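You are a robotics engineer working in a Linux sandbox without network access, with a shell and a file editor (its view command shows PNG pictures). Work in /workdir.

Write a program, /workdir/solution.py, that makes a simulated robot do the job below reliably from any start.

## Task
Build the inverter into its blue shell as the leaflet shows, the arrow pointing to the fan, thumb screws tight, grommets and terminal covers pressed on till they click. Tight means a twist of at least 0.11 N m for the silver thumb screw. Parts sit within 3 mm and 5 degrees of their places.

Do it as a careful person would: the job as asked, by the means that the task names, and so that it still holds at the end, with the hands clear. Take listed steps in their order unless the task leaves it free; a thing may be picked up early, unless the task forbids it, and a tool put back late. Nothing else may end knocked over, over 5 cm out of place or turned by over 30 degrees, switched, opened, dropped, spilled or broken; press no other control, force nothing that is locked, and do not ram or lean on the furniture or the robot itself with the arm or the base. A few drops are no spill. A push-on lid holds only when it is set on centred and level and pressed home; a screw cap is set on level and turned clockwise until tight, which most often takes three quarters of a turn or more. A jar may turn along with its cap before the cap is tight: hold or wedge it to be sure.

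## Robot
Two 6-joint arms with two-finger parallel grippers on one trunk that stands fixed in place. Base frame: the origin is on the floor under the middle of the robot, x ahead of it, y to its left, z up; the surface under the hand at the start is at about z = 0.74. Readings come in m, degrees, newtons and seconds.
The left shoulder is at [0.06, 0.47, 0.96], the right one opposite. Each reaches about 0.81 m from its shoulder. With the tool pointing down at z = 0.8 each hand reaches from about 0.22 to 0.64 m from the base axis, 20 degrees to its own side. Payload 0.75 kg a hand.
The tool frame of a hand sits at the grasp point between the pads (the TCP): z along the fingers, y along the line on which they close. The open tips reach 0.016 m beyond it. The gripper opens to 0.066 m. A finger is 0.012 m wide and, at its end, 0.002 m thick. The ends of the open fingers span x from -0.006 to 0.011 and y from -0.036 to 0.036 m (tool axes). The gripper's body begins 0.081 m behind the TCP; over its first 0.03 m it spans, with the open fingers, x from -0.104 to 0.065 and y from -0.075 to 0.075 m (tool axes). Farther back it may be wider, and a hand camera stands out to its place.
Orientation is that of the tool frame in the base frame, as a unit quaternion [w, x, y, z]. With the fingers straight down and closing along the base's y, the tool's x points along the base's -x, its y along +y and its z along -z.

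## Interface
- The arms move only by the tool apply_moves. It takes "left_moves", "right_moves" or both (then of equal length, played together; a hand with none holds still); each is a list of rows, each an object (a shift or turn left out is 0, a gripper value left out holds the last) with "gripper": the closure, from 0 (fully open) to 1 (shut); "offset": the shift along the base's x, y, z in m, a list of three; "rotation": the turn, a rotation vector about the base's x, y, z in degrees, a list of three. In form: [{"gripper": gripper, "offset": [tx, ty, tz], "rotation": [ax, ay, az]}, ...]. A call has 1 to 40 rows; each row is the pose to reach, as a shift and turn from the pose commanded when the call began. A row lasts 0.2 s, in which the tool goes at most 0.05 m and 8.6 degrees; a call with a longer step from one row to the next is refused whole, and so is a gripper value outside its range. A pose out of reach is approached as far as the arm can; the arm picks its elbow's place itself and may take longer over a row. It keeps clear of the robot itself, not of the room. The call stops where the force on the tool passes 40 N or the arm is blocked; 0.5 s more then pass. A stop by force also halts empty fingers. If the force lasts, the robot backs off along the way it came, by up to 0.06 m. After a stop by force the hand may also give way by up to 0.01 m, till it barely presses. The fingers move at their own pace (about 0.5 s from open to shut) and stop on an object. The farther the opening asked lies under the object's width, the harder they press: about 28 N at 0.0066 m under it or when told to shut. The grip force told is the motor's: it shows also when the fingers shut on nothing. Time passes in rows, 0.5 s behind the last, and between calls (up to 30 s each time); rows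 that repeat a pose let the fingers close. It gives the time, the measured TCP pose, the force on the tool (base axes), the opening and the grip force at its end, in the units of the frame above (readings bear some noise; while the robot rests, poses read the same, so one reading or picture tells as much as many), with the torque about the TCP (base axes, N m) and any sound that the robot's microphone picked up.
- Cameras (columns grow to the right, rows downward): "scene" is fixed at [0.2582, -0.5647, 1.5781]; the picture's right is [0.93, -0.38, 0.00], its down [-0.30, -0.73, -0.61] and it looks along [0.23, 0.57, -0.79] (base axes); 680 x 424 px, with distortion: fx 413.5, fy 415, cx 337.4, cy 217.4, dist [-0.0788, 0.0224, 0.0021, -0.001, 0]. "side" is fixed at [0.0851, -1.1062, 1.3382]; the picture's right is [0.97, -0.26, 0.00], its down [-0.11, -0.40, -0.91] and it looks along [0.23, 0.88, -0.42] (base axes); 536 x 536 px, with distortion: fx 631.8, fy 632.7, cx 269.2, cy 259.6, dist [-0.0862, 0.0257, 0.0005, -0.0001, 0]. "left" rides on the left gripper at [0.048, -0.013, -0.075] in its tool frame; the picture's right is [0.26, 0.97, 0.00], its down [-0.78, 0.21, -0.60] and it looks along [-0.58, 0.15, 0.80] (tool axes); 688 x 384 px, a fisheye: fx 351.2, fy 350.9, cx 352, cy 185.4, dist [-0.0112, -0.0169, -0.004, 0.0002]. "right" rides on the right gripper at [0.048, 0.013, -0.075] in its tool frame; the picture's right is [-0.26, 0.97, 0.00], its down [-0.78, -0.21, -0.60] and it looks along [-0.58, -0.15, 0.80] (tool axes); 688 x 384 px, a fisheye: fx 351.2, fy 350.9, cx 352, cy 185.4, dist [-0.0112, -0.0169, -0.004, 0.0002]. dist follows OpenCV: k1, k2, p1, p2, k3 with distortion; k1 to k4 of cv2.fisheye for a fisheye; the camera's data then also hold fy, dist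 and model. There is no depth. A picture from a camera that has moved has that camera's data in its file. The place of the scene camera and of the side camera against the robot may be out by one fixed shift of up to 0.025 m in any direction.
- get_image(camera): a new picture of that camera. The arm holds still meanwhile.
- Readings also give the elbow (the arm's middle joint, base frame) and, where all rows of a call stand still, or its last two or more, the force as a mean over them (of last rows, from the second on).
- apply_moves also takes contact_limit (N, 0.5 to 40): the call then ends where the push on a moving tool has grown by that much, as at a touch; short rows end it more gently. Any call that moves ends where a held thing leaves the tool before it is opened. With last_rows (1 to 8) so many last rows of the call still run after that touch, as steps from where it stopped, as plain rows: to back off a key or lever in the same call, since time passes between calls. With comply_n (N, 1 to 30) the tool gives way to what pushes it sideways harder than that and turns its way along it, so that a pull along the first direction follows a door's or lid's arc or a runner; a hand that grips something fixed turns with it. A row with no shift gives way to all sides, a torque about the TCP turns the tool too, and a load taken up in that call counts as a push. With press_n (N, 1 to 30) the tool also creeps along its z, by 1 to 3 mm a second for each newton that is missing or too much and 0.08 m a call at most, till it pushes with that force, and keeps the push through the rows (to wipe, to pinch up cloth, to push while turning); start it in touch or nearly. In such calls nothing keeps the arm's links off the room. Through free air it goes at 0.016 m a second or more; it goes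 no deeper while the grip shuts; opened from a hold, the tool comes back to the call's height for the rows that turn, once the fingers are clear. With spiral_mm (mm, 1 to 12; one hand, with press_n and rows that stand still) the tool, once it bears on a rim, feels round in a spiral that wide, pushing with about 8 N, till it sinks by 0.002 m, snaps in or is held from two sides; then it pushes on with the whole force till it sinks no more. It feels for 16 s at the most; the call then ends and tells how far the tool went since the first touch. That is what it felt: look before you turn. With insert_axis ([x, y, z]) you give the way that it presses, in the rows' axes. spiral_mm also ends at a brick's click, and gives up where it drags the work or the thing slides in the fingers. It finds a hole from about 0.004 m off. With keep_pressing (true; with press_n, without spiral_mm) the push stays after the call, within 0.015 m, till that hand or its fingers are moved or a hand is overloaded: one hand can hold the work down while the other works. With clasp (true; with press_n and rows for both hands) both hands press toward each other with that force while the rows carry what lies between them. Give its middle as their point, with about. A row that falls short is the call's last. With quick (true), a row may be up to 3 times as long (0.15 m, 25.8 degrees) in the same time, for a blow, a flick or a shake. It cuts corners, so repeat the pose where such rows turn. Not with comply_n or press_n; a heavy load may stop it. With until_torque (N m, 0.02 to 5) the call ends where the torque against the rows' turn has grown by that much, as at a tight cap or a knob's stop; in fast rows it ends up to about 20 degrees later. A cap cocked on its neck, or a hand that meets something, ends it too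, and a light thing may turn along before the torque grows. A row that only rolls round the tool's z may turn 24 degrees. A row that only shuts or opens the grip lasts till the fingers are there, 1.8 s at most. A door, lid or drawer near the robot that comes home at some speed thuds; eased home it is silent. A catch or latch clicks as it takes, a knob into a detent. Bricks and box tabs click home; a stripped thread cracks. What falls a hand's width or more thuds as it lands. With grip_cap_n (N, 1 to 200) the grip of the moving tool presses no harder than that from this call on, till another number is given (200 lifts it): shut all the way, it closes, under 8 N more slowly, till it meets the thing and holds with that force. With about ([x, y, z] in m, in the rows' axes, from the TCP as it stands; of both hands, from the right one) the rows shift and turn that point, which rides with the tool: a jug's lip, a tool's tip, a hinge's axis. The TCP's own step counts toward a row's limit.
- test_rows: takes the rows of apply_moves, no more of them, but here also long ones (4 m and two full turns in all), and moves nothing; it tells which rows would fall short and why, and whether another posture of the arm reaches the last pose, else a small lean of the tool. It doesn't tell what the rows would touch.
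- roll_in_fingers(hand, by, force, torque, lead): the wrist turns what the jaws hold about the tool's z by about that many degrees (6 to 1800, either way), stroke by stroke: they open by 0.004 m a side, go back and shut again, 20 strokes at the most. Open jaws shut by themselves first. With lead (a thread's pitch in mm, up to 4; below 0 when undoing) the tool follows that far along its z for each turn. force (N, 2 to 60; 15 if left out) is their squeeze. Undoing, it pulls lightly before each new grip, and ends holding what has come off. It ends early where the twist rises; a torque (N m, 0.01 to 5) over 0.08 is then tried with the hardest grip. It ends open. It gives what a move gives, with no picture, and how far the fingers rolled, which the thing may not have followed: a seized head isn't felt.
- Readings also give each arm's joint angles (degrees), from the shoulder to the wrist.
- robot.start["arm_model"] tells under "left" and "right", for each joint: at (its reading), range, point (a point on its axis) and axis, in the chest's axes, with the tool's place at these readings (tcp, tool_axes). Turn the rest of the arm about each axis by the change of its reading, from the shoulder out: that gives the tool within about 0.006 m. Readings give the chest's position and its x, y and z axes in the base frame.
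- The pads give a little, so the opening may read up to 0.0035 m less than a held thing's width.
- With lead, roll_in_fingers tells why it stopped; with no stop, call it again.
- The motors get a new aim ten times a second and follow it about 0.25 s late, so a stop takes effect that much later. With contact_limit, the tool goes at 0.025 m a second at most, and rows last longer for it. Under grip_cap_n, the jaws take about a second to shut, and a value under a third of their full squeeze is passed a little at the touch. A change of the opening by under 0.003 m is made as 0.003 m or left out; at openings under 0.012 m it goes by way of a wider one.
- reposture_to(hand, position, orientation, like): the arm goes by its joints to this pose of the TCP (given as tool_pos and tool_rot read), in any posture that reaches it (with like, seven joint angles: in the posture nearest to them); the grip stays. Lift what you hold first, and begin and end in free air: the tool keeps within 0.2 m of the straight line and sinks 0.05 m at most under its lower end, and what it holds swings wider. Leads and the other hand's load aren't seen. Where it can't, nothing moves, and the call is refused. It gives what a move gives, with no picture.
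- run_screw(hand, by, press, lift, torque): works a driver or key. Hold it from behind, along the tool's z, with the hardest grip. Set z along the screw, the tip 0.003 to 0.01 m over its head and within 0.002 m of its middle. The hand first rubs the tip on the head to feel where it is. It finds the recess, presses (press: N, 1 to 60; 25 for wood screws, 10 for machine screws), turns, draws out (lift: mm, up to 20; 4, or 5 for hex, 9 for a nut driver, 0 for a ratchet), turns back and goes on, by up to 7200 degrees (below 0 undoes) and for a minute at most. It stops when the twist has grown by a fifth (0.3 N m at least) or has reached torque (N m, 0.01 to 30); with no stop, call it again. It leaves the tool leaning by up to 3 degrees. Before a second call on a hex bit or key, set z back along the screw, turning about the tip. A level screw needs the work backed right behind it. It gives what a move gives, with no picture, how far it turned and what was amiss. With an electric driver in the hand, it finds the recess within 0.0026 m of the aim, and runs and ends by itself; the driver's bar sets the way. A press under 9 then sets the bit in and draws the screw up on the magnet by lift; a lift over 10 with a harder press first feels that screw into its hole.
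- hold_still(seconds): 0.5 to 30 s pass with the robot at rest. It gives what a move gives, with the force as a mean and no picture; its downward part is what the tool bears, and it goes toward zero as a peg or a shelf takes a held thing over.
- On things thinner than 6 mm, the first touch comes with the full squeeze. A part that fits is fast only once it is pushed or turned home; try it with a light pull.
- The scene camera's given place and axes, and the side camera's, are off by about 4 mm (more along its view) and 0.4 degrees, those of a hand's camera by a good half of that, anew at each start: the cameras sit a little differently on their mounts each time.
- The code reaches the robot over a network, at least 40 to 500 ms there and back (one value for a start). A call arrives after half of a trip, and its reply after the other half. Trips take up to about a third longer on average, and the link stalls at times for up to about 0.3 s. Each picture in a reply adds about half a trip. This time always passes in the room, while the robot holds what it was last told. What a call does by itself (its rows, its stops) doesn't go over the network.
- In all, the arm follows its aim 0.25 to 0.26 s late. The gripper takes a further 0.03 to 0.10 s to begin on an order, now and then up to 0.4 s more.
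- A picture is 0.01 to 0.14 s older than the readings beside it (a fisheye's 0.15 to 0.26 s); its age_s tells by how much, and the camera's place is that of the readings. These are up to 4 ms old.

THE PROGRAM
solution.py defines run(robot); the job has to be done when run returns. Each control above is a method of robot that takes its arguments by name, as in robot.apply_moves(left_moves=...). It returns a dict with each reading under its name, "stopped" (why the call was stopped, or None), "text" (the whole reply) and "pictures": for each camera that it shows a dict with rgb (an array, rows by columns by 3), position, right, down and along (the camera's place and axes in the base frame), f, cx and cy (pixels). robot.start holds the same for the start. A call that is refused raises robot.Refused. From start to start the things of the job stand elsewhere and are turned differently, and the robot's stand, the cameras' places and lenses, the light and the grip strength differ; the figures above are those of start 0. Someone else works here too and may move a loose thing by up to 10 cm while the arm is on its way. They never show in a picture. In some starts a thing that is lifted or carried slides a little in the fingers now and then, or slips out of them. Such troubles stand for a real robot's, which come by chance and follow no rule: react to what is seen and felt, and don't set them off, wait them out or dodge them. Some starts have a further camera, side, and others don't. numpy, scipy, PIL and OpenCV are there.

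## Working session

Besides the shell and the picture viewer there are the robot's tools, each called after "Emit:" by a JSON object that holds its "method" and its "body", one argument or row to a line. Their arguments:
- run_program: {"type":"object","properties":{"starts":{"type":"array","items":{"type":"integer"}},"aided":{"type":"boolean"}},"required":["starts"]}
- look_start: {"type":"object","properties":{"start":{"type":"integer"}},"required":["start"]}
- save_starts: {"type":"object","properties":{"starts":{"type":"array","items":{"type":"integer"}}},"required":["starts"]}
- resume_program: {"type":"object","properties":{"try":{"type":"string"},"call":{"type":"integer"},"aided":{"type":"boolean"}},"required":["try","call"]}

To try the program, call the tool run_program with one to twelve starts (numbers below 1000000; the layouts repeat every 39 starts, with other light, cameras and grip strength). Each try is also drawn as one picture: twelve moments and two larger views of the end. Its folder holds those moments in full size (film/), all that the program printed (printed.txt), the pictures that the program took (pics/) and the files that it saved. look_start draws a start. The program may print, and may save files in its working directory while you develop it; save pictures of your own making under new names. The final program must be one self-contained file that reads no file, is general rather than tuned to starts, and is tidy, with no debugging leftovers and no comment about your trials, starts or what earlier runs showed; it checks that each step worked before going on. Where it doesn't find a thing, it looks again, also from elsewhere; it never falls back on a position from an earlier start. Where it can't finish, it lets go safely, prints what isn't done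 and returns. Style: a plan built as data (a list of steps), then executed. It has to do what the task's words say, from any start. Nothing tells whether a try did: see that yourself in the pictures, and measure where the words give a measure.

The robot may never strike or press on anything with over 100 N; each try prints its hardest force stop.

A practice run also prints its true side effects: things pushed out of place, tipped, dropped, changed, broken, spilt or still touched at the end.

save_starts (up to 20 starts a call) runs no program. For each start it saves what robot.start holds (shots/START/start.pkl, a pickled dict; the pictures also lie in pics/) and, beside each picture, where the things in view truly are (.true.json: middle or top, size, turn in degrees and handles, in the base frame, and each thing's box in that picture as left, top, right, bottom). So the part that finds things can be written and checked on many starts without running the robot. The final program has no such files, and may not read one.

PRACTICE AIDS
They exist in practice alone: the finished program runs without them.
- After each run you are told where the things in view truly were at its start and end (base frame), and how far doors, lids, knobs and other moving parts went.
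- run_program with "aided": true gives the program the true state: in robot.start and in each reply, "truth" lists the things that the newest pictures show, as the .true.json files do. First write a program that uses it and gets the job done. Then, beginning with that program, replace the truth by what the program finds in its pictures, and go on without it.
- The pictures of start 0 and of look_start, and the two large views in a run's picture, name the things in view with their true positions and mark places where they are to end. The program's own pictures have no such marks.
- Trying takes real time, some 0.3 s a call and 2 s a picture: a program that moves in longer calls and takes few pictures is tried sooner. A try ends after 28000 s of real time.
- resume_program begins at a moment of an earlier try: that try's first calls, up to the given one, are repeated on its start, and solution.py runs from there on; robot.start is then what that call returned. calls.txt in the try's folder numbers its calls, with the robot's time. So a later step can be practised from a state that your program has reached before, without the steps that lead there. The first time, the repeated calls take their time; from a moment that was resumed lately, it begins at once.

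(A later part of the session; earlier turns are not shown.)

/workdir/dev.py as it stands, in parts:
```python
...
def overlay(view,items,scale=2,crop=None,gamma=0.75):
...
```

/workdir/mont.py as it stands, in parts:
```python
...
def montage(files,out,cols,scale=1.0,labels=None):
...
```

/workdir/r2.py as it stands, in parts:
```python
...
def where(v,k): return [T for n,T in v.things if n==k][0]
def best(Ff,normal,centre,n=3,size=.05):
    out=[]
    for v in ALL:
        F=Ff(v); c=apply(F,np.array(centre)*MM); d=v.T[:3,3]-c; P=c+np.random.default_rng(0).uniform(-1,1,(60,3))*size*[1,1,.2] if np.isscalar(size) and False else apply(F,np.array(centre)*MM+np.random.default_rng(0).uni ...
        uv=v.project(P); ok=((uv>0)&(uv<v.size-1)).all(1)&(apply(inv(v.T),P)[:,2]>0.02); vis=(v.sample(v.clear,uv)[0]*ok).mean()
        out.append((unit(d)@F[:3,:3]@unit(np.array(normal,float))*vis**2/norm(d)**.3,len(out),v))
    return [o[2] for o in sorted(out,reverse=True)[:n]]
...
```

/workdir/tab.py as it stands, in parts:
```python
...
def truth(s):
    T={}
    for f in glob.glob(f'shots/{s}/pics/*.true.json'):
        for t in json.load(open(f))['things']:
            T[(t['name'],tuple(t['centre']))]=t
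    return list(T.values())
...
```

```bash
cd /workdir; cat src/j_grasp.py src/k_skill.py; echo ------; cat exp/hook.py exp/aid.py exp/e1.py; echo -----; cat truthpose.py build.py dev.py m.py tab.py
```

```text
# ---------------------------------------------------------------- choosing grasps

Grasp = namedtuple("Grasp", "T width opening cost")  # T: the tool's pose in the part's frame
Stance = namedtuple("Stance", "cost pose q")  # pose: the part's
Way = namedtuple("Way", "cost arm grasp pick place")


def pinches(point, closing, width, depth, tilts=(0,), spare=12, cost=0.0, down=-Z):
    """Grasps of a spot that is `width` mm across, the fingertips `depth` mm past it, at tilts about the closing line."""
    return [Grasp(pose(np.array(point) * MM, np.c_[np.cross(y, down), y, down]) @ turn(Y, tilt) @ pose(depth * MM * Z - PINCH),
                  width, min(width + spare, FINGER_TRAVEL), cost)
            for y in (closing, -closing) for tilt in tilts]


def spins(T, count):
    """The poses that look the same for a part with that many like sides about its z."""
    return [T @ turn(Z, 360 * k / count) for k in range(count)]


def effort(q, T):
    """How much harder than at ease it is to work at these joints."""
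    over = np.maximum(0, [(45 - q[2]) / 22, (q[2] - 145) / 15, (35 - q[4]) / 18, (q[4] - 105) / 12,
                          (abs(q[3]) - 70) / 60, (abs(q[5]) - 130) / 30])
    return over @ over + (angle_between(T[:3, 2], -Z) / 50) ** 2


def stances(arm, grasp, poses):
    """The poses of a part at which an arm reaches a grasp on it, the easiest first."""
    found = []
    for at in poses:
        T = at @ grasp.T
        q = arm.joints_for(T, EASY) if T[2, 2] < -0.35 else None
        if q is not None:
            found.append(Stance(effort(q, T), at, q))
    return sorted(found, key=lambda s: s.cost)


def crowding(arm, grasp, stance, scenery, back):
    """The cost of what stands near the open hand at a stance and on its way back from there; infinite if it touches."""
    T = stance.pose @ grasp.T
    pieces = hand(grasp.opening)
    least = room(pieces[:1], T, scenery, 0.006)
    if least < 0.001 or arm.joints_for(pose(0.04 * back) @ T, stance.q) is None:
        return np.inf
    least = min([least] + [room(pieces[:1], pose(d * back) @ T, scenery, 0.006) for d in (0.008, 0.02, 0.04)])
    body = room(pieces[1:], T, scenery, 0.012)
    return np.inf if least < 0.001 or body < 0 else ((0.006 - least) / 0.004) ** 2 + ((0.012 - body) / 0.012) ** 2


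def best_stance(found, extra, limit=np.inf):
    """The best of some stances once a further cost is counted that is dear to reckon."""
    best = Stance(limit, None, None)
    for stance in found:
        if stance.cost >= best.cost - 0.15:
            break
        cost = stance.cost + extra(stance)
        if cost < best.cost:
            best = stance._replace(cost=cost)
    return best if best.pose is not None else None


def best_way(cell, thing, grasps, starts, goals, arms=None, back=Z, scenery=None, limit=np.inf):
    """The easiest way to take a thing from one of the poses `starts` to one of `goals` in one grasp, or None."""
    scenery = cell.scenery([thing]) if scenery is None else scenery
    options = []
    for arm, grasp in itertools.product(arms or cell.arms, grasps):
        picks = stances(arm, grasp, starts)
        places = stances(arm, grasp, goals) if picks else []
        if places:
            options.append((grasp.cost + picks[0].cost + places[0].cost, arm, grasp, picks, places))
    best = Way(limit, None, None, None, None)
    for least, arm, grasp, picks, places in sorted(options, key=lambda o: o[0]):
        if least >= best.cost - 0.1:
            break
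        pick = best_stance(picks, lambda s: crowding(arm, grasp, s, scenery, -(s.pose @ grasp.T)[:3, 2]),
                           best.cost - grasp.cost - places[0].cost)
        place = pick and best_stance(places, lambda s: crowding(arm, grasp, s, scenery, back), best.cost - grasp.cost - pick.cost)
        if place:
            best = Way(grasp.cost + pick.cost + place.cost, arm, grasp, pick, place)
    return best if best.arm else None


# ---------------------------------------------------------------- picking up and putting down

def calibrate(cell):
    for arm in cell.arms:
        if not arm.sight_fingers(cell.robot.start["pictures"][arm.side])[1]:
            arm.sight_fingers(cell.robot.get_image(camera=arm.side)["pictures"][arm.side])


def settle(arm, goal, point, within=0.6, tries=4, slack=(0.25, 0.25, 0.6)):
    """Nudge a point of the tool towards where the goal has it. Returns the miss that is left (mm, base axes)."""
    for k in range(tries + 1):
        miss = (apply(goal, point) - apply(arm.tool.pose, point)) / MM
        if norm(miss * min(slack) / slack) < within or k == tries or not arm.nudge(goal, point, slack):
            return miss


def pick(cell, thing, way, lift=0.03, squeeze=0.0):
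    """Take hold of a thing and lift it."""
    arm, grasp = way.arm, way.grasp
    spin = inv(thing.pose) @ way.pick.pose

    def goal(short):
        return thing.pose @ spin @ grasp.T @ shift(z=-short)

    cell.travel(arm, arm.joints_for(goal(0.04), way.pick.q), grasp.opening)
    cell.observe(arm)
    arm.glide(goal(0.015))
    cell.observe(arm)
    arm.glide(goal(0), pace=0.006, free=False)
    settle(arm, goal(0), PINCH, 1.0, 2)
    arm.grip(squeeze)
    now = twist(inv(grasp.T @ pose(PINCH)) @ inv(thing.pose @ spin) @ arm.tool.pose @ pose(PINCH)) * (1, 0, 1, 0, 1, 0)
    held = pose(PINCH) @ inv(untwist(now)) @ inv(grasp.T @ pose(PINCH)) @ inv(spin)
    thing.put(arm.tool, held, carried(inv(held) @ pose(PINCH), doubt([1.2, 0.4, 1.2], [1.5, 3, 1.5])))
    arm.load = thing
    arm.glide(shift(z=lift) @ arm.tool.pose, pace=0.012, free=False)
    cell.observe(arm)
    return spin


def let_go(cell, arm, gap, back, parent=None, spread=doubt(1.5, 2.0)):
    thing = arm.load
    arm.grip(gap)
    thing.attach(parent)
    thing.loosen(spread)
    arm.load, arm.bias = None, np.zeros(6)
    arm.glide(pose(back) @ arm.tool.pose, pace=0.012, free=False)
------
import pickle,time as _time
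np.set_printoptions(linewidth=200,precision=2,suppress=True)
SIX=np.array([1e3,1e3,1e3,57.3,57.3,57.3])
NOTE=['']; COUNT=[0]; LOG=open('log.txt','w')
def say(*a):
    print(*a,file=LOG); LOG.flush()
def _overlay(view,items,scale=1.5):
    im=cv2.resize((255*(view.rgb[:,:,::-1]/255.)**.75).astype(np.uint8),None,fx=scale,fy=scale,interpolation=cv2.INTER_CUBIC)
    for shape,T,col in items:
        Tc=inv(view.T)@T; P=apply(Tc,shape.samples[shape.outline(inv(Tc)[:3,3]),:3]); uv=((view.pixels(P[P[:,2]>.01])+.5)*scale).astype(int)
        uv=uv[(uv>=0).all(1)&(uv<im.shape[1::-1]).all(1)]; im[uv[:,1],uv[:,0]]=col
    return im
_observe=Cell.observe
def observe(self,arm,*a,**k):
    before={t:t.pose for t in self.things}; tool=arm.tool.pose
    v=_observe(self,arm,*a,**k); COUNT[0]+=1
    im=_overlay(v,[(t.shape,t.pose,(0,255,255) if t is arm.load else (0,255,0)) for t in v.fits]+[(t.shape,t.pose,(0,0,255)) for t in v.missed])
    cv2.putText(im,f'{COUNT[0]} {NOTE[0]} t={arm.reply["time"]} gap={arm.gap:.1f}',(5,im.shape[0]-8),0,.6,(255,255,255),1); cv2.imwrite(f'o{COUNT[0]:03d}.jpg',im,[1,88])
    def mv(t): return norm((apply(inv(arm.tool.pose)@t.pose,t.shape.middle)-apply(inv(tool)@before[t],t.shape.middle)))*1e3
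    say(f' o{COUNT[0]} {arm.side[0]} '+' '.join(f'{t.name}:{f.cover:.2f}/{mv(t):.1f}' for t,f in v.fits.items() if t in before)+' | '+' '.join(f'{t.name}:{f.cover:.2f}({f.seen})' for t,f in v.missed.items() if f.seen>12))
    pickle.dump(dict(T=v.T,M=arm.camera.T,gap=arm.gap,side=arm.side,things=[(t.name,t.pose) for t in self.things],load=arm.load and self.things.index(arm.load),pic=CALLS['pic']),open(f'o{COUNT[0]:03d}.pkl','wb')) if KEEP else 0
    return v
Cell.observe=observe
KEEP=False; CALLS={}
_read=Arm.read
def read(self,reply):
    _read(self,reply); known=('time','left','right','chest')
    extra=[l for l in reply['text'].split('\n') if l and not l.startswith(known)]
    if extra and reply['time']>0: say('   !!',reply['time'],' | '.join(extra)[:400])
Arm.read=read
def note(*a): NOTE[0]=' '.join(str(x) for x in a); say('==',NOTE[0])
def true_pose(t):
    """pose of a part's own frame from a truth entry (resting parts)"""
    n=t['name']; F=flat(*t['centre'][:2],t['yaw']); lo,hi=t['foot_top_z']
    if 'fan' in n: return F@shift(0,.0055,.003)
    if 'outlet' in n: return F@shift(0,-.006,.003)
    if 'board' in n: return F@turn(Z,-90)
    if 'liner' in n: return F@shift(z=lo-TABLE)
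    if 'pad' in n: return F@shift(z=t['centre'][2]-TABLE)@turn(X,t['tilt'])
    if 'grommet' in n: return F@shift(z=lo-TABLE+.0127)
    if 'cover' in n: return F@shift(z=.0095)
    if 'screw' in n: return F@shift(z=.0074)@turn(X,90)@shift(z=.0065)
    return F
KINDS={'lower':lower_shell,'upper':upper_shell,'fan':fan_end,'outlet':outlet_end,'board':circuit_board,'liner':liner,'pad':pad,'grommet':grommet,'screw':screw,'cover':lambda:cover('black')}
def kind_of(t): return [k for k in KINDS if k in t['name']][0]
def setup(robot):
    cell=Cell(robot); calibrate(cell); P={}
    for t in robot.start['truth']:
        k=kind_of(t); th=cell.add(k,KINDS[k]()); th.rest_at(true_pose(t),5,.1 if k in('grommet','cover') else 2); P.setdefault(k,[]).append(th)
        if k in('fan','outlet'): th.loosen(doubt(1,[3,.3,.3]))
        if k=='pad': th.loosen(doubt(1,[10,.3,.3]))
        if k=='liner': th.loosen(doubt(1,.3))
    dx,dy=P['liner'][0].pose[:2,3]-(.475,.295)
    for n,f,T in (('strip',strip,flat(.31+dx,.02+dy,90)),('rack',rack,flat(.52+dx,-.2385+dy)),('stand',stand,flat(.51+dx,.295+dy,-90))):
        P[n]=[cell.add(n,f())]; P[n][0].rest_at(T,5,1)
    cell.add('leaflet',leaflet()).rest_at(flat(.66+dx,dy),.1,.1)
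    for a in cell.arms: a.swing_to(a.joints_for(pointing(a,(0.33,-0.43*a.chain.sense,0.98)),EASY))
    note('calib')
    for a in cell.arms:
        cell.observe(a); c=P['lower'][0].pose[:3,3]*[1,1,0]
        for roll,z in ((90,.93),(-60,.9)):
            q=next(q for q in (a.joints_for(pointing(a,c+[0,0,z]+unit(a.chain.shoulder-c)*[k,k,0],15,roll),EASY) for k in (.06,.1,.14,.18)) if q is not None); cell.travel(a,q); cell.observe(a)
    return cell,P
def state(a,tag=''):
    say(f'  {tag} t={a.reply["time"]} tip={apply(a.tool.pose,PINCH)*1e3} F={a.force} gap={a.gap:.1f} grip={a.reply[a.side+"_grasp_force"]} q-aim={a.q-a.aim} bias={a.bias}')
def rel(th,T): return twist(inv(T)@th.pose)*SIX
def run(robot):
    cell,P=setup(robot); shell=P['lower'][0]; L,R=cell.arms
    holes=[shift(a*.07,b*.061,.0085+.0043) for a,b in CORNERS]
    G=pinches((0,0,0),Y,15,3,(0,15,-15,30,-30),spare=10)[:5]
    for n in range(4):
        ways=[(best_way(cell,g,G,spins(g.pose,18),[T for h in holes for T in spins(shell.pose@h,12)]),g) for g in P['grommet']]
        ways=[w for w in ways if w[0]]
        if not ways: break
        way,g=min(ways,key=lambda w:w[0].cost); a=way.arm; P['grommet'].remove(g)
        seat=inv(shell.pose)@way.place.pose; holes=[h for h in holes if norm((h-seat)[:3,3])>.01]
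        note('grommet',n,a.side,round(way.cost,2),way.pick.q.round(),way.place.q.round())
        spin=pick(cell,g,way); state(a,'picked'); say('  inhand',twist(way.grasp.T@g.T@spin)*SIX)
        off=[(0,0),(0,0),(1.5,0),(0,-2)][n]
        def goal(h): return shell.pose@shift(off[0]*MM,off[1]*MM,h)@seat@inv(g.T@spin)
        tip=apply(g.T,(0,0,-.0127))
        def where(): return (apply(inv(shell.pose)@a.tool.pose,tip)-seat[:3,3])*1e3+[0,0,12.7]
        cell.travel(a,a.joints_for(goal(.035),way.place.q)); cell.observe(a); say('  at',where())
        a.glide(goal(.011)); say('  at',where()); cell.observe(a); say('  at',where()); say('  settled',settle(a,goal(.0105),tip,.5),where()); cell.observe(a); say('  at',where())
        if n==0:
            for h in (.008,.006,.004,.002,0):
                a.glide(goal(h),pace=.001,free=False); state(a,f'h={h} {where()}')
            cell.observe(a); base=a.aim
            for F in (5,10,15,20,25,30):
                a.play([base+a.yielding(-F*Z,tip)]*2); state(a,f'F={F} {where()}')
            cell.observe(a); a.play([base]*2)
        else:
            a.read(robot.apply_moves(**{a.side+'_moves':[{}]*3},press_n=20,spiral_mm=3,insert_axis=[0,0,-1])); a.lose_aim(); state(a,f'spiral {where()}'); cell.observe(a); say('  at',where())
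        let_go(cell,a,way.grasp.opening,.04*Z,shell); cell.observe(a); say('  result',twist(inv(seat)@g.T@spin)*SIX)
-----
def true_pose(t):
    """pose of a part's own frame from a truth entry (resting parts)"""
    n=t['name']; F=flat(*t['centre'][:2],t['yaw']); lo,hi=t['foot_top_z']
    if 'fan' in n: return F@shift(0,.0055,.003)
    if 'outlet' in n: return F@shift(0,-.006,.003)
    if 'board' in n: return F@turn(Z,-90)
    if 'liner' in n: return F@shift(z=lo-TABLE)
    if 'pad' in n: return F@shift(z=t['centre'][2]-TABLE)@turn(X,t['tilt'])
    if 'grommet' in n: return F@shift(z=lo-TABLE+.0127)
    if 'cover' in n: return F@shift(z=.0095)
    if 'screw' in n: return F@shift(z=.0074)@turn(X,90)@shift(z=.0065)
    return F
KINDS={'lower':lower_shell,'upper':upper_shell,'fan':fan_end,'outlet':outlet_end,'board':circuit_board,'liner':liner,'pad':pad,'grommet':grommet,'screw':screw,'cover':lambda:cover('black')}
def kind_of(t): return [k for k in KINDS if k in t['name']][0]
import sys,glob
"""build.py [extra files]: concatenates src/*.py (all, or those before the letter given as -x) and extras into solution.py"""
args=sys.argv[1:]; upto='z'
if args and args[0].startswith('-'): upto=args.pop(0)[1]
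s=''.join(open(f).read() for f in sorted(glob.glob('/workdir/src/*.py')) if f.split('/')[-1][0]<=upto)
for a in args: s+='\n\n'+open(a).read()
if args: s='import os; os.environ["OMP_NUM_THREADS"]=os.environ["OPENBLAS_NUM_THREADS"]="1"\n'+s
open('/workdir/solution.py','w').write(s); compile(s,'solution.py','exec'); print(len(s.splitlines()),'lines')
import os; os.environ["OMP_NUM_THREADS"]=os.environ["OPENBLAS_NUM_THREADS"]="1"
import pickle,glob,json,os,sys,time
for _f in sorted(glob.glob('/workdir/src/*.py')): exec(compile(open(_f).read(),_f,'exec'))
from mont import montage
np.set_printoptions(linewidth=200,precision=2,suppress=True)
def load(run,name='log'): return pickle.load(open(glob.glob(f'/workdir/runs/{run}*/{name}.pkl')[0],'rb'))
def overlay(view,items,scale=2,crop=None,gamma=0.75):
    im=(255*(view.rgb[:,:,::-1]/255.)**gamma).astype(np.uint8)
    im=cv2.resize(im,None,fx=scale,fy=scale,interpolation=cv2.INTER_CUBIC)
    cols=[(0,0,255),(0,255,0),(255,0,255),(0,255,255),(255,255,0)]
    for k,(shape,T) in enumerate(items):
        Tc=inv(view.T)@T
        idx=shape.outline(inv(Tc)[:3,3]); P=apply(Tc,shape.samples[idx,:3]); uv=view.pixels(P[P[:,2]>.01])
        for u,v in (uv+.5)*scale-.5:
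            if -5<u<1e4 and -5<v<1e4: cv2.circle(im,(int(round(u)),int(round(v))),0 if scale<2.5 else 1,cols[k%5],-1)
    if crop is not None:
        x0,y0,x1,y1=[int(c*scale) for c in crop]; im=im[y0:y1,x0:x1]
    return np.ascontiguousarray(im)
def crop_at(v,p,half=50,scale=3,items=()):
    u,w=np.clip(v.project(np.array(p)).astype(int),half,v.size-half)
    return overlay(v,items,scale,(u-half,w-half,u+half,w+half))
def rect(v,F,o,ax,ay,x,y,res=5,gamma=.6,step=10):
    xs=np.arange(x[0],x[1],1/res); ys=np.arange(y[1],y[0],-1/res); P=np.array(o)+xs[None,:,None]*np.array(ax)+ys[:,None,None]*np.array(ay)
    uv=v.project(apply(F,P*MM)).astype(np.float32); im=cv2.remap(v.rgb[:,:,::-1].copy(),uv[...,0],uv[...,1],cv2.INTER_CUBIC); im=(255*(im/255.)**gamma).astype(np.uint8)
    for a in range(-400,400,step):
        for b in range(-400,400,step):
            if x[0]<a<x[1] and y[0]<b<y[1]: cv2.circle(im,(int((a-x[0])*res),int((y[1]-b)*res)),1,(0,255,255),-1)
        if x[0]<a<x[1]: cv2.putText(im,str(a),(int((a-x[0])*res)-10,im.shape[0]-4),0,.35,(0,255,0),1)
        if y[0]<a<y[1]: cv2.putText(im,str(a),(1,int((y[1]-a)*res)+4),0,.35,(0,255,0),1)
    return im
def tune(make,params,obs,fixed=(),rounds=(4,3,2,2),prior=1.0,verbose=True):
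    """obs: list of dict(view,T,spread[,guess,extra]); joint fit of the dims and each pose (Schur)"""
    P=dict(params); names=[k for k in P if k not in fixed]; P0=dict(P)
    for o in obs: o.setdefault('guess',o['T'].copy())
    for reach in rounds:
        H=np.eye(len(names))/prior**2/25; b=np.array([P0[k]-P[k] for k in names])/prior**2/25; cov=[]
        sh=make(**P); S=sh.samples; D=[]
        for k in names:
            s2=make(**{**P,k:P[k]+0.01}); d=np.zeros((len(S),3))
            for si,(a,c) in enumerate(zip(sh.solids,s2.solids)):
                dc=(c.corners-a.corners)/0.01
                if not np.abs(dc).max()>1e-9 or not a.drawn: continue
                rows=np.flatnonzero(S[:,13]==si); j=0
                for e in a.edges:
                    cnt=max(1,round(norm(e[1]-e[0])/sh.spacing)); t=((np.arange(cnt)+.5)/cnt)[:,None]
                    i0=np.abs(a.corners-e[0]).sum(1).argmin(); i1=np.abs(a.corners-e[1]).sum(1).argmin()
                    d[rows[j:j+cnt]]=dc[i0]*(1-t)+dc[i1]*t; j+=cnt
            D.append(d)
        D=np.array(D)
        for o in obs:
            v=o['view']
            f=fit_shape(v,sh,o['guess'],o['spread'],(reach,),start=o['T'],hidden_by=o.get('hid',())); o['T']=f.T; o['cover']=f.cover; cov.append(f.cover)
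            sa=inv(v.T)@f.T; e=find_edges(v,sh,sa,reach,[(a,inv(v.T)@b_) for a,b_ in o.get('hid',())])
            if len(e.index)<6: continue
            miss,J=edge_misfit(v,sa,e); sc=max(.6,reach/3); w=e.weights/(1+(miss/sc)**2)**2
            Jd=np.einsum('knj,nj->nk',D[:,e.index],J[:,:3])
            pr=np.linalg.inv(o['spread']); A=pr+J.T@(w[:,None]*J); B=J.T@(w[:,None]*Jd); g=J.T@(w*miss)-pr@twist(inv(o['guess'])@f.T)
            H+=Jd.T@(w[:,None]*Jd)-B.T@np.linalg.solve(A,B); b+=Jd.T@(w*miss)-B.T@np.linalg.solve(A,g)
        st=np.linalg.solve(H,b)
        for k,s in zip(names,st): P[k]+=s
    sd=np.sqrt(np.diag(np.linalg.inv(H)))
    if verbose: print('cover',np.round(np.percentile(cov,[0,10,50,90]),2),', '.join(f'{k}={P[k]:.2f}'+(f'(±{s:.1f})' if s>.15 else '') for k,s in zip(names,sd)))
    return P
def read_pic(path):
    p=json.load(open(path[:-3]+'json')); p['rgb']=cv2.imread(path)[:,:,::-1].copy(); return p
def start_of(s): return pickle.load(open(f'/workdir/shots/{s}/start.pkl','rb'))
import sys,glob
from mont import *
run=glob.glob(f'runs/{sys.argv[1]}*')[0]; ns=[]
for a in sys.argv[2].split(','):
    ns+=list(range(int(a.split('-')[0]),int(a.split('-')[1])+1)) if '-' in a else [int(a)]
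sc=float(sys.argv[3]) if len(sys.argv)>3 else (1 if len(ns)<=4 else .66)
montage([f'{run}/o{n:03d}.jpg' for n in ns],'v/a.png',2 if sc>.7 else 3,sc,['']*len(ns))
import json,glob,pickle,numpy as np,collections
def truth(s):
    T={}
    for f in glob.glob(f'shots/{s}/pics/*.true.json'):
        for t in json.load(open(f))['things']:
            T[(t['name'],tuple(t['centre']))]=t
    return list(T.values())
if __name__=='__main__':
    by=collections.defaultdict(list)
    for s in range(39):
        for t in truth(s): by[t['name']].append((s,t))
    for n,l in by.items():
        print('==',n,len(l), set(tuple(t['size']) for s,t in l), set(k for s,t in l for k in t))
        if 'screw' in n or 'grommet' in n or 'cover' in n:
            c=np.array([t['centre'] for s,t in l]); print(c.min(0),c.max(0), collections.Counter((t['tilt'],tuple(t['foot_top_z'])) for s,t in l))
        else:
            print('; '.join(f"{s}:{t['centre'][0]:.3f},{t['centre'][1]:.3f},{t['centre'][2]:.3f} {t['yaw']:.0f}/{t['tilt']}" for s,t in l))
```

View /workdir/start0/pics/000_scene.png

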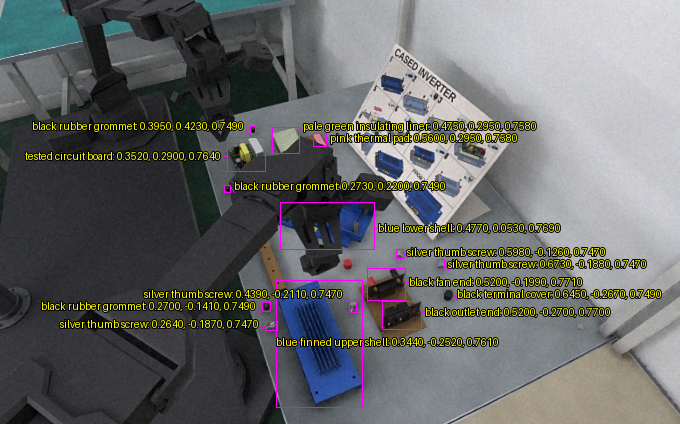

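```bash
cd /workdir; cat r2.py; python - <<'E'
from tab import *
for s in range(39):
    T=truth(s); d={}
    for t in T: d.setdefault([k for k in ('lower','upper','fan','outlet','board','liner','pad','grommet','screw','cover') if k in t['name']][0],[]).append(t)
    f=lambda k:' '.join(f"({t['centre'][0]:.2f},{t['centre'][1]:.2f},{t['yaw']:.0f}"+(f"/{t['tilt']:.0f}" if k=='pad' else '')+')' for t in d.get(k,[]))
    print(s,'L',f('lower'),'U',f('upper'),'fan',f('fan'),'B',f('board'),'li',f('liner'),'pad',f('pad'))
E
```

```text
from dev import *
ALL=pickle.load(open('V010.pkl','rb'))
def where(v,k): return [T for n,T in v.things if n==k][0]
def best(Ff,normal,centre,n=3,size=.05):
    out=[]
    for v in ALL:
        F=Ff(v); c=apply(F,np.array(centre)*MM); d=v.T[:3,3]-c; P=c+np.random.default_rng(0).uniform(-1,1,(60,3))*size*[1,1,.2] if np.isscalar(size) and False else apply(F,np.array(centre)*MM+np.random.default_rng(0).uniform(-1,1,(60,3))*size)
        uv=v.project(P); ok=((uv>0)&(uv<v.size-1)).all(1)&(apply(inv(v.T),P)[:,2]>0.02); vis=(v.sample(v.clear,uv)[0]*ok).mean()
        out.append((unit(d)@F[:3,:3]@unit(np.array(normal,float))*vis**2/norm(d)**.3,len(out),v))
    return [o[2] for o in sorted(out,reverse=True)[:n]]
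RACK=lambda v: flat(*where(v,'outlet')[:2,3],0)
STAND=lambda v: flat(*where(v,'liner')[:2,3],0)
if __name__=='__main__':
    ims=[]
    for v in best(RACK,(0,0,1),(0,35,0),3,np.array([.06,.07,0])): ims.append(rect(v,RACK(v),(0,0,3),X,Y,(-70,70),(-35,105),4))
    for v in best(RACK,(1,0,1),(40,35,0),1,np.array([.02,.07,0]))+best(RACK,(-1,0,.6),(-40,35,0),2,np.array([.02,.07,0])): ims.append(crop_at(v,apply(RACK(v),[0,.035,.01]),140,2))
    for v in best(STAND,(0,0,1),(70,0,0),1,np.array([.06,.07,0])): ims.append(rect(v,STAND(v),(0,0,3),X,Y,(-20,120),(-70,70),4))
    for v in best(STAND,(0,1,.3),(30,50,0),1,np.array([.06,.03,0]))+best(STAND,(0,-1,.3),(30,-50,0),1,np.array([.06,.03,0])): ims.append(crop_at(v,apply(STAND(v),[0.03,0,.01]),140,2))
    montage(ims,'v/a.png',3)
0 L (0.48,0.05,-45) U (0.34,-0.25,-90) fan (0.52,-0.20,180) B (0.35,0.29,5) li (0.47,0.29,-90) pad (0.56,0.29,-90/0)
1 L (0.46,0.06,-118) U (0.35,-0.38,-24) fan (0.47,-0.15,180) B (0.27,0.41,167) li (0.42,0.34,-90) pad (0.50,0.34,-93/48)
2 L (0.55,0.02,97) U (0.37,-0.34,-88) fan (0.52,-0.20,-180) B (0.33,0.35,179) li (0.47,0.29,-90) pad (0.56,0.29,-86/0)
3 L (0.50,0.03,30) U (0.36,-0.43,63) fan (0.52,-0.20,180) B (0.33,0.27,-176) li (0.47,0.29,-90) pad (0.56,0.30,-78/0)
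4 L (0.51,0.12,-90) U (0.48,-0.35,5) fan (0.57,-0.10,180) B (0.43,0.39,-1) li (0.53,0.40,-90) pad (0.61,0.40,-90/0)
5 L (0.50,0.07,144) U (0.31,-0.27,-85) fan (0.52,-0.20,-180) B (0.34,0.38,-91) li (0.47,0.29,-90) pad (0.55,0.30,-92/46)
6 L (0.44,0.13,87) U (0.31,-0.19,-88) fan (0.52,-0.10,180) B (0.35,0.47,6) li (0.47,0.40,-90) pad (0.56,0.39,-90/0)
7 L (0.46,-0.05,-83) U (0.30,-0.39,107) fan (0.47,-0.25,-180) B (0.29,0.29,2) li (0.42,0.24,-90) pad (0.53,0.25,-91/166)
8 L (0.46,0.02,-90) U (0.33,-0.26,-113) fan (0.52,-0.20,180) B (0.36,0.33,-172) li (0.47,0.29,-90) pad (0.56,0.29,-90/0)
9 L (0.41,-0.03,-90) U (0.30,-0.33,-84) fan (0.47,-0.25,-180) B (0.29,0.28,3) li (0.42,0.24,-90) pad (0.51,0.24,-90/0)
10 L (0.60,0.06,-174) U (0.54,-0.45,-87) fan (0.62,-0.20,180) B (0.42,0.34,1) li (0.57,0.29,-90) pad (0.66,0.29,-90/0)
11 L (0.50,0.05,-76) U (0.37,-0.32,-90) fan (0.52,-0.20,-180) B (0.32,0.28,-88) li (0.47,0.29,-90) pad (0.57,0.29,-89/0)
12 L (0.41,-0.03,-90) U (0.28,-0.36,101) fan (0.47,-0.25,180) B (0.27,0.28,16) li (0.42,0.24,-90) pad (0.50,0.24,-94/49)
13 L (0.56,0.08,4) U (0.45,-0.27,97) fan (0.57,-0.15,180) B (0.40,0.40,162) li (0.53,0.34,-90) pad (0.61,0.34,-83/0)
14 L (0.49,-0.05,-85) U (0.39,-0.46,-1) fan (0.52,-0.25,180) B (0.34,0.29,-153) li (0.47,0.24,-90) pad (0.57,0.24,-91/90)
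15 L (0.45,0.02,-25) U (0.29,-0.34,-89) fan (0.47,-0.25,180) B (0.30,0.29,-30) li (0.42,0.24,-90) pad (0.49,0.24,-87/45)
16 L (0.41,-0.03,-90) U (0.27,-0.39,-72) fan (0.47,-0.25,-180) B (0.28,0.31,-38) li (0.42,0.24,-90) pad (0.50,0.25,-90/68)
17 L (0.59,0.06,119) U (0.43,-0.30,-81) fan (0.62,-0.20,180) B (0.42,0.30,82) li (0.57,0.29,-90) pad (0.67,0.29,-95/0)
18 L (0.49,0.01,-98) U (0.33,-0.42,79) fan (0.47,-0.25,-180) B (0.26,0.23,9) li (0.42,0.24,-90) pad (0.51,0.25,-86/0)
19 L (0.40,0.12,87) U (0.24,-0.25,88) fan (0.47,-0.10,180) B (0.26,0.41,3) li (0.42,0.40,-90) pad (0.49,0.40,-86/47)
20 L (0.41,-0.03,-90) U (0.32,-0.40,-94) fan (0.47,-0.25,180) B (0.30,0.22,-176) li (0.42,0.24,-90) pad (0.51,0.24,-92/0)
21 L (0.44,0.17,-78) U (0.30,-0.19,-86) fan (0.47,-0.10,180) B (0.32,0.47,-3) li (0.42,0.40,-90) pad (0.51,0.40,-93/0)
22 L (0.48,0.05,-133) U (0.31,-0.27,83) fan (0.52,-0.20,180) B (0.35,0.37,-1) li (0.47,0.29,-90) pad (0.54,0.29,-94/0)
23 L (0.46,0.00,94) U (0.32,-0.32,-107) fan (0.47,-0.25,180) B (0.29,0.32,-176) li (0.42,0.24,-90) pad (0.53,0.25,-88/168)
24 L (0.43,0.05,-95) U (0.32,-0.28,99) fan (0.47,-0.15,-180) B (0.29,0.37,-87) li (0.42,0.34,-90) pad (0.48,0.34,-92/180)
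25 L (0.48,0.14,-88) U (0.38,-0.23,-104) fan (0.57,-0.10,180) B (0.40,0.42,12) li (0.53,0.40,-90) pad (0.61,0.40,-90/0)
26 L (0.44,0.12,80) U (0.35,-0.17,-90) fan (0.52,-0.10,-180) B (0.36,0.39,-4) li (0.47,0.40,-90) pad (0.54,0.40,-93/0)
27 L (0.39,-0.06,91) U (0.34,-0.47,93) fan (0.47,-0.25,180) B (0.30,0.24,-19) li (0.42,0.24,-90) pad (0.49,0.24,-88/0)
28 L (0.41,0.04,-97) U (0.33,-0.27,85) fan (0.47,-0.15,-180) B (0.29,0.36,-156) li (0.42,0.34,-90) pad (0.51,0.35,-86/0)
29 L (0.51,0.10,171) U (0.40,-0.16,-87) fan (0.57,-0.10,180) B (0.41,0.44,4) li (0.53,0.40,-90) pad (0.62,0.40,-90/64)
30 L (0.45,-0.09,91) U (0.34,-0.41,-74) fan (0.52,-0.30,-180) B (0.33,0.16,66) li (0.47,0.20,-90) pad (0.56,0.20,-90/0)
31 L (0.46,0.00,-89) U (0.29,-0.36,96) fan (0.52,-0.20,180) B (0.34,0.39,-31) li (0.47,0.29,-90) pad (0.56,0.30,-91/0)
32 L (0.46,-0.02,-82) U (0.39,-0.36,97) fan (0.52,-0.25,180) B (0.33,0.29,-13) li (0.47,0.24,-90) pad (0.56,0.24,-90/0)
33 L (0.46,0.07,176) U (0.31,-0.21,61) fan (0.47,-0.15,180) B (0.27,0.31,-163) li (0.42,0.34,-90) pad (0.50,0.34,-89/59)
34 L (0.52,0.04,-93) U (0.38,-0.32,-95) fan (0.57,-0.20,-180) B (0.42,0.41,-174) li (0.53,0.29,-90) pad (0.59,0.29,-86/0)
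35 L (0.46,0.02,-90) U (0.38,-0.33,-104) fan (0.52,-0.20,180) B (0.32,0.36,-8) li (0.47,0.29,-90) pad (0.55,0.29,-86/45)
36 L (0.46,0.12,-90) U (0.40,-0.22,87) fan (0.52,-0.10,180) B (0.32,0.43,164) li (0.47,0.40,-90) pad (0.54,0.40,-86/41)
37 L (0.54,0.16,74) U (0.37,-0.20,106) fan (0.57,-0.05,180) B (0.41,0.50,-1) li (0.53,0.45,-90) pad (0.64,0.44,-88/170)
38 L (0.47,0.00,-89) U (0.37,-0.32,91) fan (0.52,-0.20,-180) B (0.36,0.37,-11) li (0.47,0.29,-90) pad (0.54,0.30,-95/0)
```

```bash
cd /workdir; python - <<'E'
from tab import *
for t in truth(19): print({k:v for k,v in t.items() if k!='box'})
E
cat runs/011_start27/printed.txt | head -20; ls runs/011_start27 | head -50; cat mont.py
```

```text
{'name': 'blue lower shell', 'centre': [0.4, 0.122, 0.769], 'size': [0.236, 0.144, 0.059], 'yaw': 87.0, 'tilt': 0, 'foot_top_z': [0.74, 0.799]}
{'name': 'pale green insulating liner', 'centre': [0.425, 0.395, 0.758], 'size': [0.167, 0.068, 0.004], 'yaw': -90.0, 'tilt': 0, 'foot_top_z': [0.756, 0.76]}
{'name': 'tested circuit board', 'centre': [0.26, 0.408, 0.764], 'size': [0.082, 0.168, 0.048], 'yaw': 3.0, 'tilt': 0, 'foot_top_z': [0.74, 0.788]}
{'name': 'pink thermal pad', 'centre': [0.495, 0.398, 0.751], 'size': [0.06, 0.02, 0.003], 'yaw': -86.0, 'tilt': 47, 'foot_top_z': [0.743, 0.76]}
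{'name': 'blue finned upper shell', 'centre': [0.24, -0.248, 0.761], 'size': [0.236, 0.092, 0.042], 'yaw': 88.0, 'tilt': 0, 'foot_top_z': [0.74, 0.782]}
{'name': 'black fan end', 'centre': [0.47, -0.099, 0.771], 'size': [0.085, 0.055, 0.039], 'yaw': 180.0, 'tilt': 88, 'foot_top_z': [0.742, 0.799]}
{'name': 'black outlet end', 'centre': [0.47, -0.17, 0.77], 'size': [0.085, 0.055, 0.024], 'yaw': 0.0, 'tilt': 87, 'foot_top_z': [0.742, 0.798]}
{'name': 'black rubber grommet', 'centre': [0.215, -0.082, 0.749], 'size': [0.015, 0.015, 0.017], 'yaw': -18.0, 'tilt': 0, 'foot_top_z': [0.74, 0.757]}
{'name': 'silver thumb screw', 'centre': [0.594, 0.294, 0.747], 'size': [0.015, 0.015, 0.022], 'yaw': 104.0, 'tilt': 90, 'foot_top_z': [0.74, 0.755]}
{'name': 'black rubber grommet', 'centre': [0.55, 0.188, 0.749], 'size': [0.015, 0.015, 0.017], 'yaw': -64.0, 'tilt': 0, 'foot_top_z': [0.74, 0.757]}
{'name': 'silver thumb screw', 'centre': [0.255, -0.098, 0.747], 'size': [0.015, 0.015, 0.022], 'yaw': -140.0, 'tilt': 90, 'foot_top_z': [0.74, 0.755]}
{'name': 'black rubber grommet', 'centre': [0.538, 0.098, 0.749], 'size': [0.015, 0.015, 0.017], 'yaw': 66.0, 'tilt': 0, 'foot_top_z': [0.74, 0.757]}
{'name': 'silver thumb screw', 'centre': [0.331, -0.061, 0.747], 'size': [0.015, 0.015, 0.022], 'yaw': 9.0, 'tilt': 90, 'foot_top_z': [0.74, 0.755]}
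{'name': 'black rubber grommet', 'centre': [0.359, 0.29, 0.749], 'size': [0.015, 0.015, 0.017], 'yaw': -107.0, 'tilt': 0, 'foot_top_z': [0.74, 0.757]}
{'name': 'silver thumb screw', 'centre': [0.291, 0.025, 0.747], 'size': [0.015, 0.015, 0.022], 'yaw': -123.0, 'tilt': 90, 'foot_top_z': [0.74, 0.755]}
{'name': 'black terminal cover', 'centre': [0.417, -0.284, 0.749], 'size': [0.019, 0.019, 0.019], 'yaw': -12.0, 'tilt': 0, 'foot_top_z': [0.74, 0.759]}
calls.txt
film
film.png
log.txt
o001.jpg
o002.jpg
o003.jpg
o004.jpg
o005.jpg
o006.jpg
pics
printed.txt
solution.py
import cv2,sys,numpy as np
def montage(files,out,cols,scale=1.0,labels=None):
    ims=[]
    for i,f in enumerate(files):
        im=cv2.imread(f) if isinstance(f,str) else f
        if im is None: continue
        im=cv2.resize(im,None,fx=scale,fy=scale,interpolation=cv2.INTER_AREA if scale<1 else cv2.INTER_CUBIC)
        cv2.putText(im,labels[i] if labels else (f[-28:] if isinstance(f,str) else str(i)),(3,14),cv2.FONT_HERSHEY_SIMPLEX,0.5,(0,255,255),1)
        ims.append(im)
    h=max(i.shape[0] for i in ims); w=max(i.shape[1] for i in ims)
    rows=(len(ims)+cols-1)//cols
    o=np.zeros((rows*h,cols*w,3),np.uint8)
    for k,im in enumerate(ims):
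        r,c=divmod(k,cols); o[r*h:r*h+im.shape[0],c*w:c*w+im.shape[1]]=im
    cv2.imwrite(out,o)
if __name__=='__main__':
    montage(sys.argv[4:],sys.argv[1],int(sys.argv[2]),float(sys.argv[3]))
```

```bash
cd /workdir; python - <<'E'
from r2 import *
ims=[]
F=lambda v: where(v,'liner')
for v in best(F,(0,0,1),(0,0,0),2,np.array([.08,.03,0]))+best(F,(1,0,.5),(60,0,0),2,np.array([.02,.03,0]))+best(F,(-1,0,.5),(-60,0,0),1,np.array([.02,.03,0]))+best(F,(0,1,.7),(0,0,0),1,np.array([.06,.03,0])): ims.append(overlay(v,[],1.2))
montage(ims,'v/a.png',2)
E
```

```text
(no output)
```

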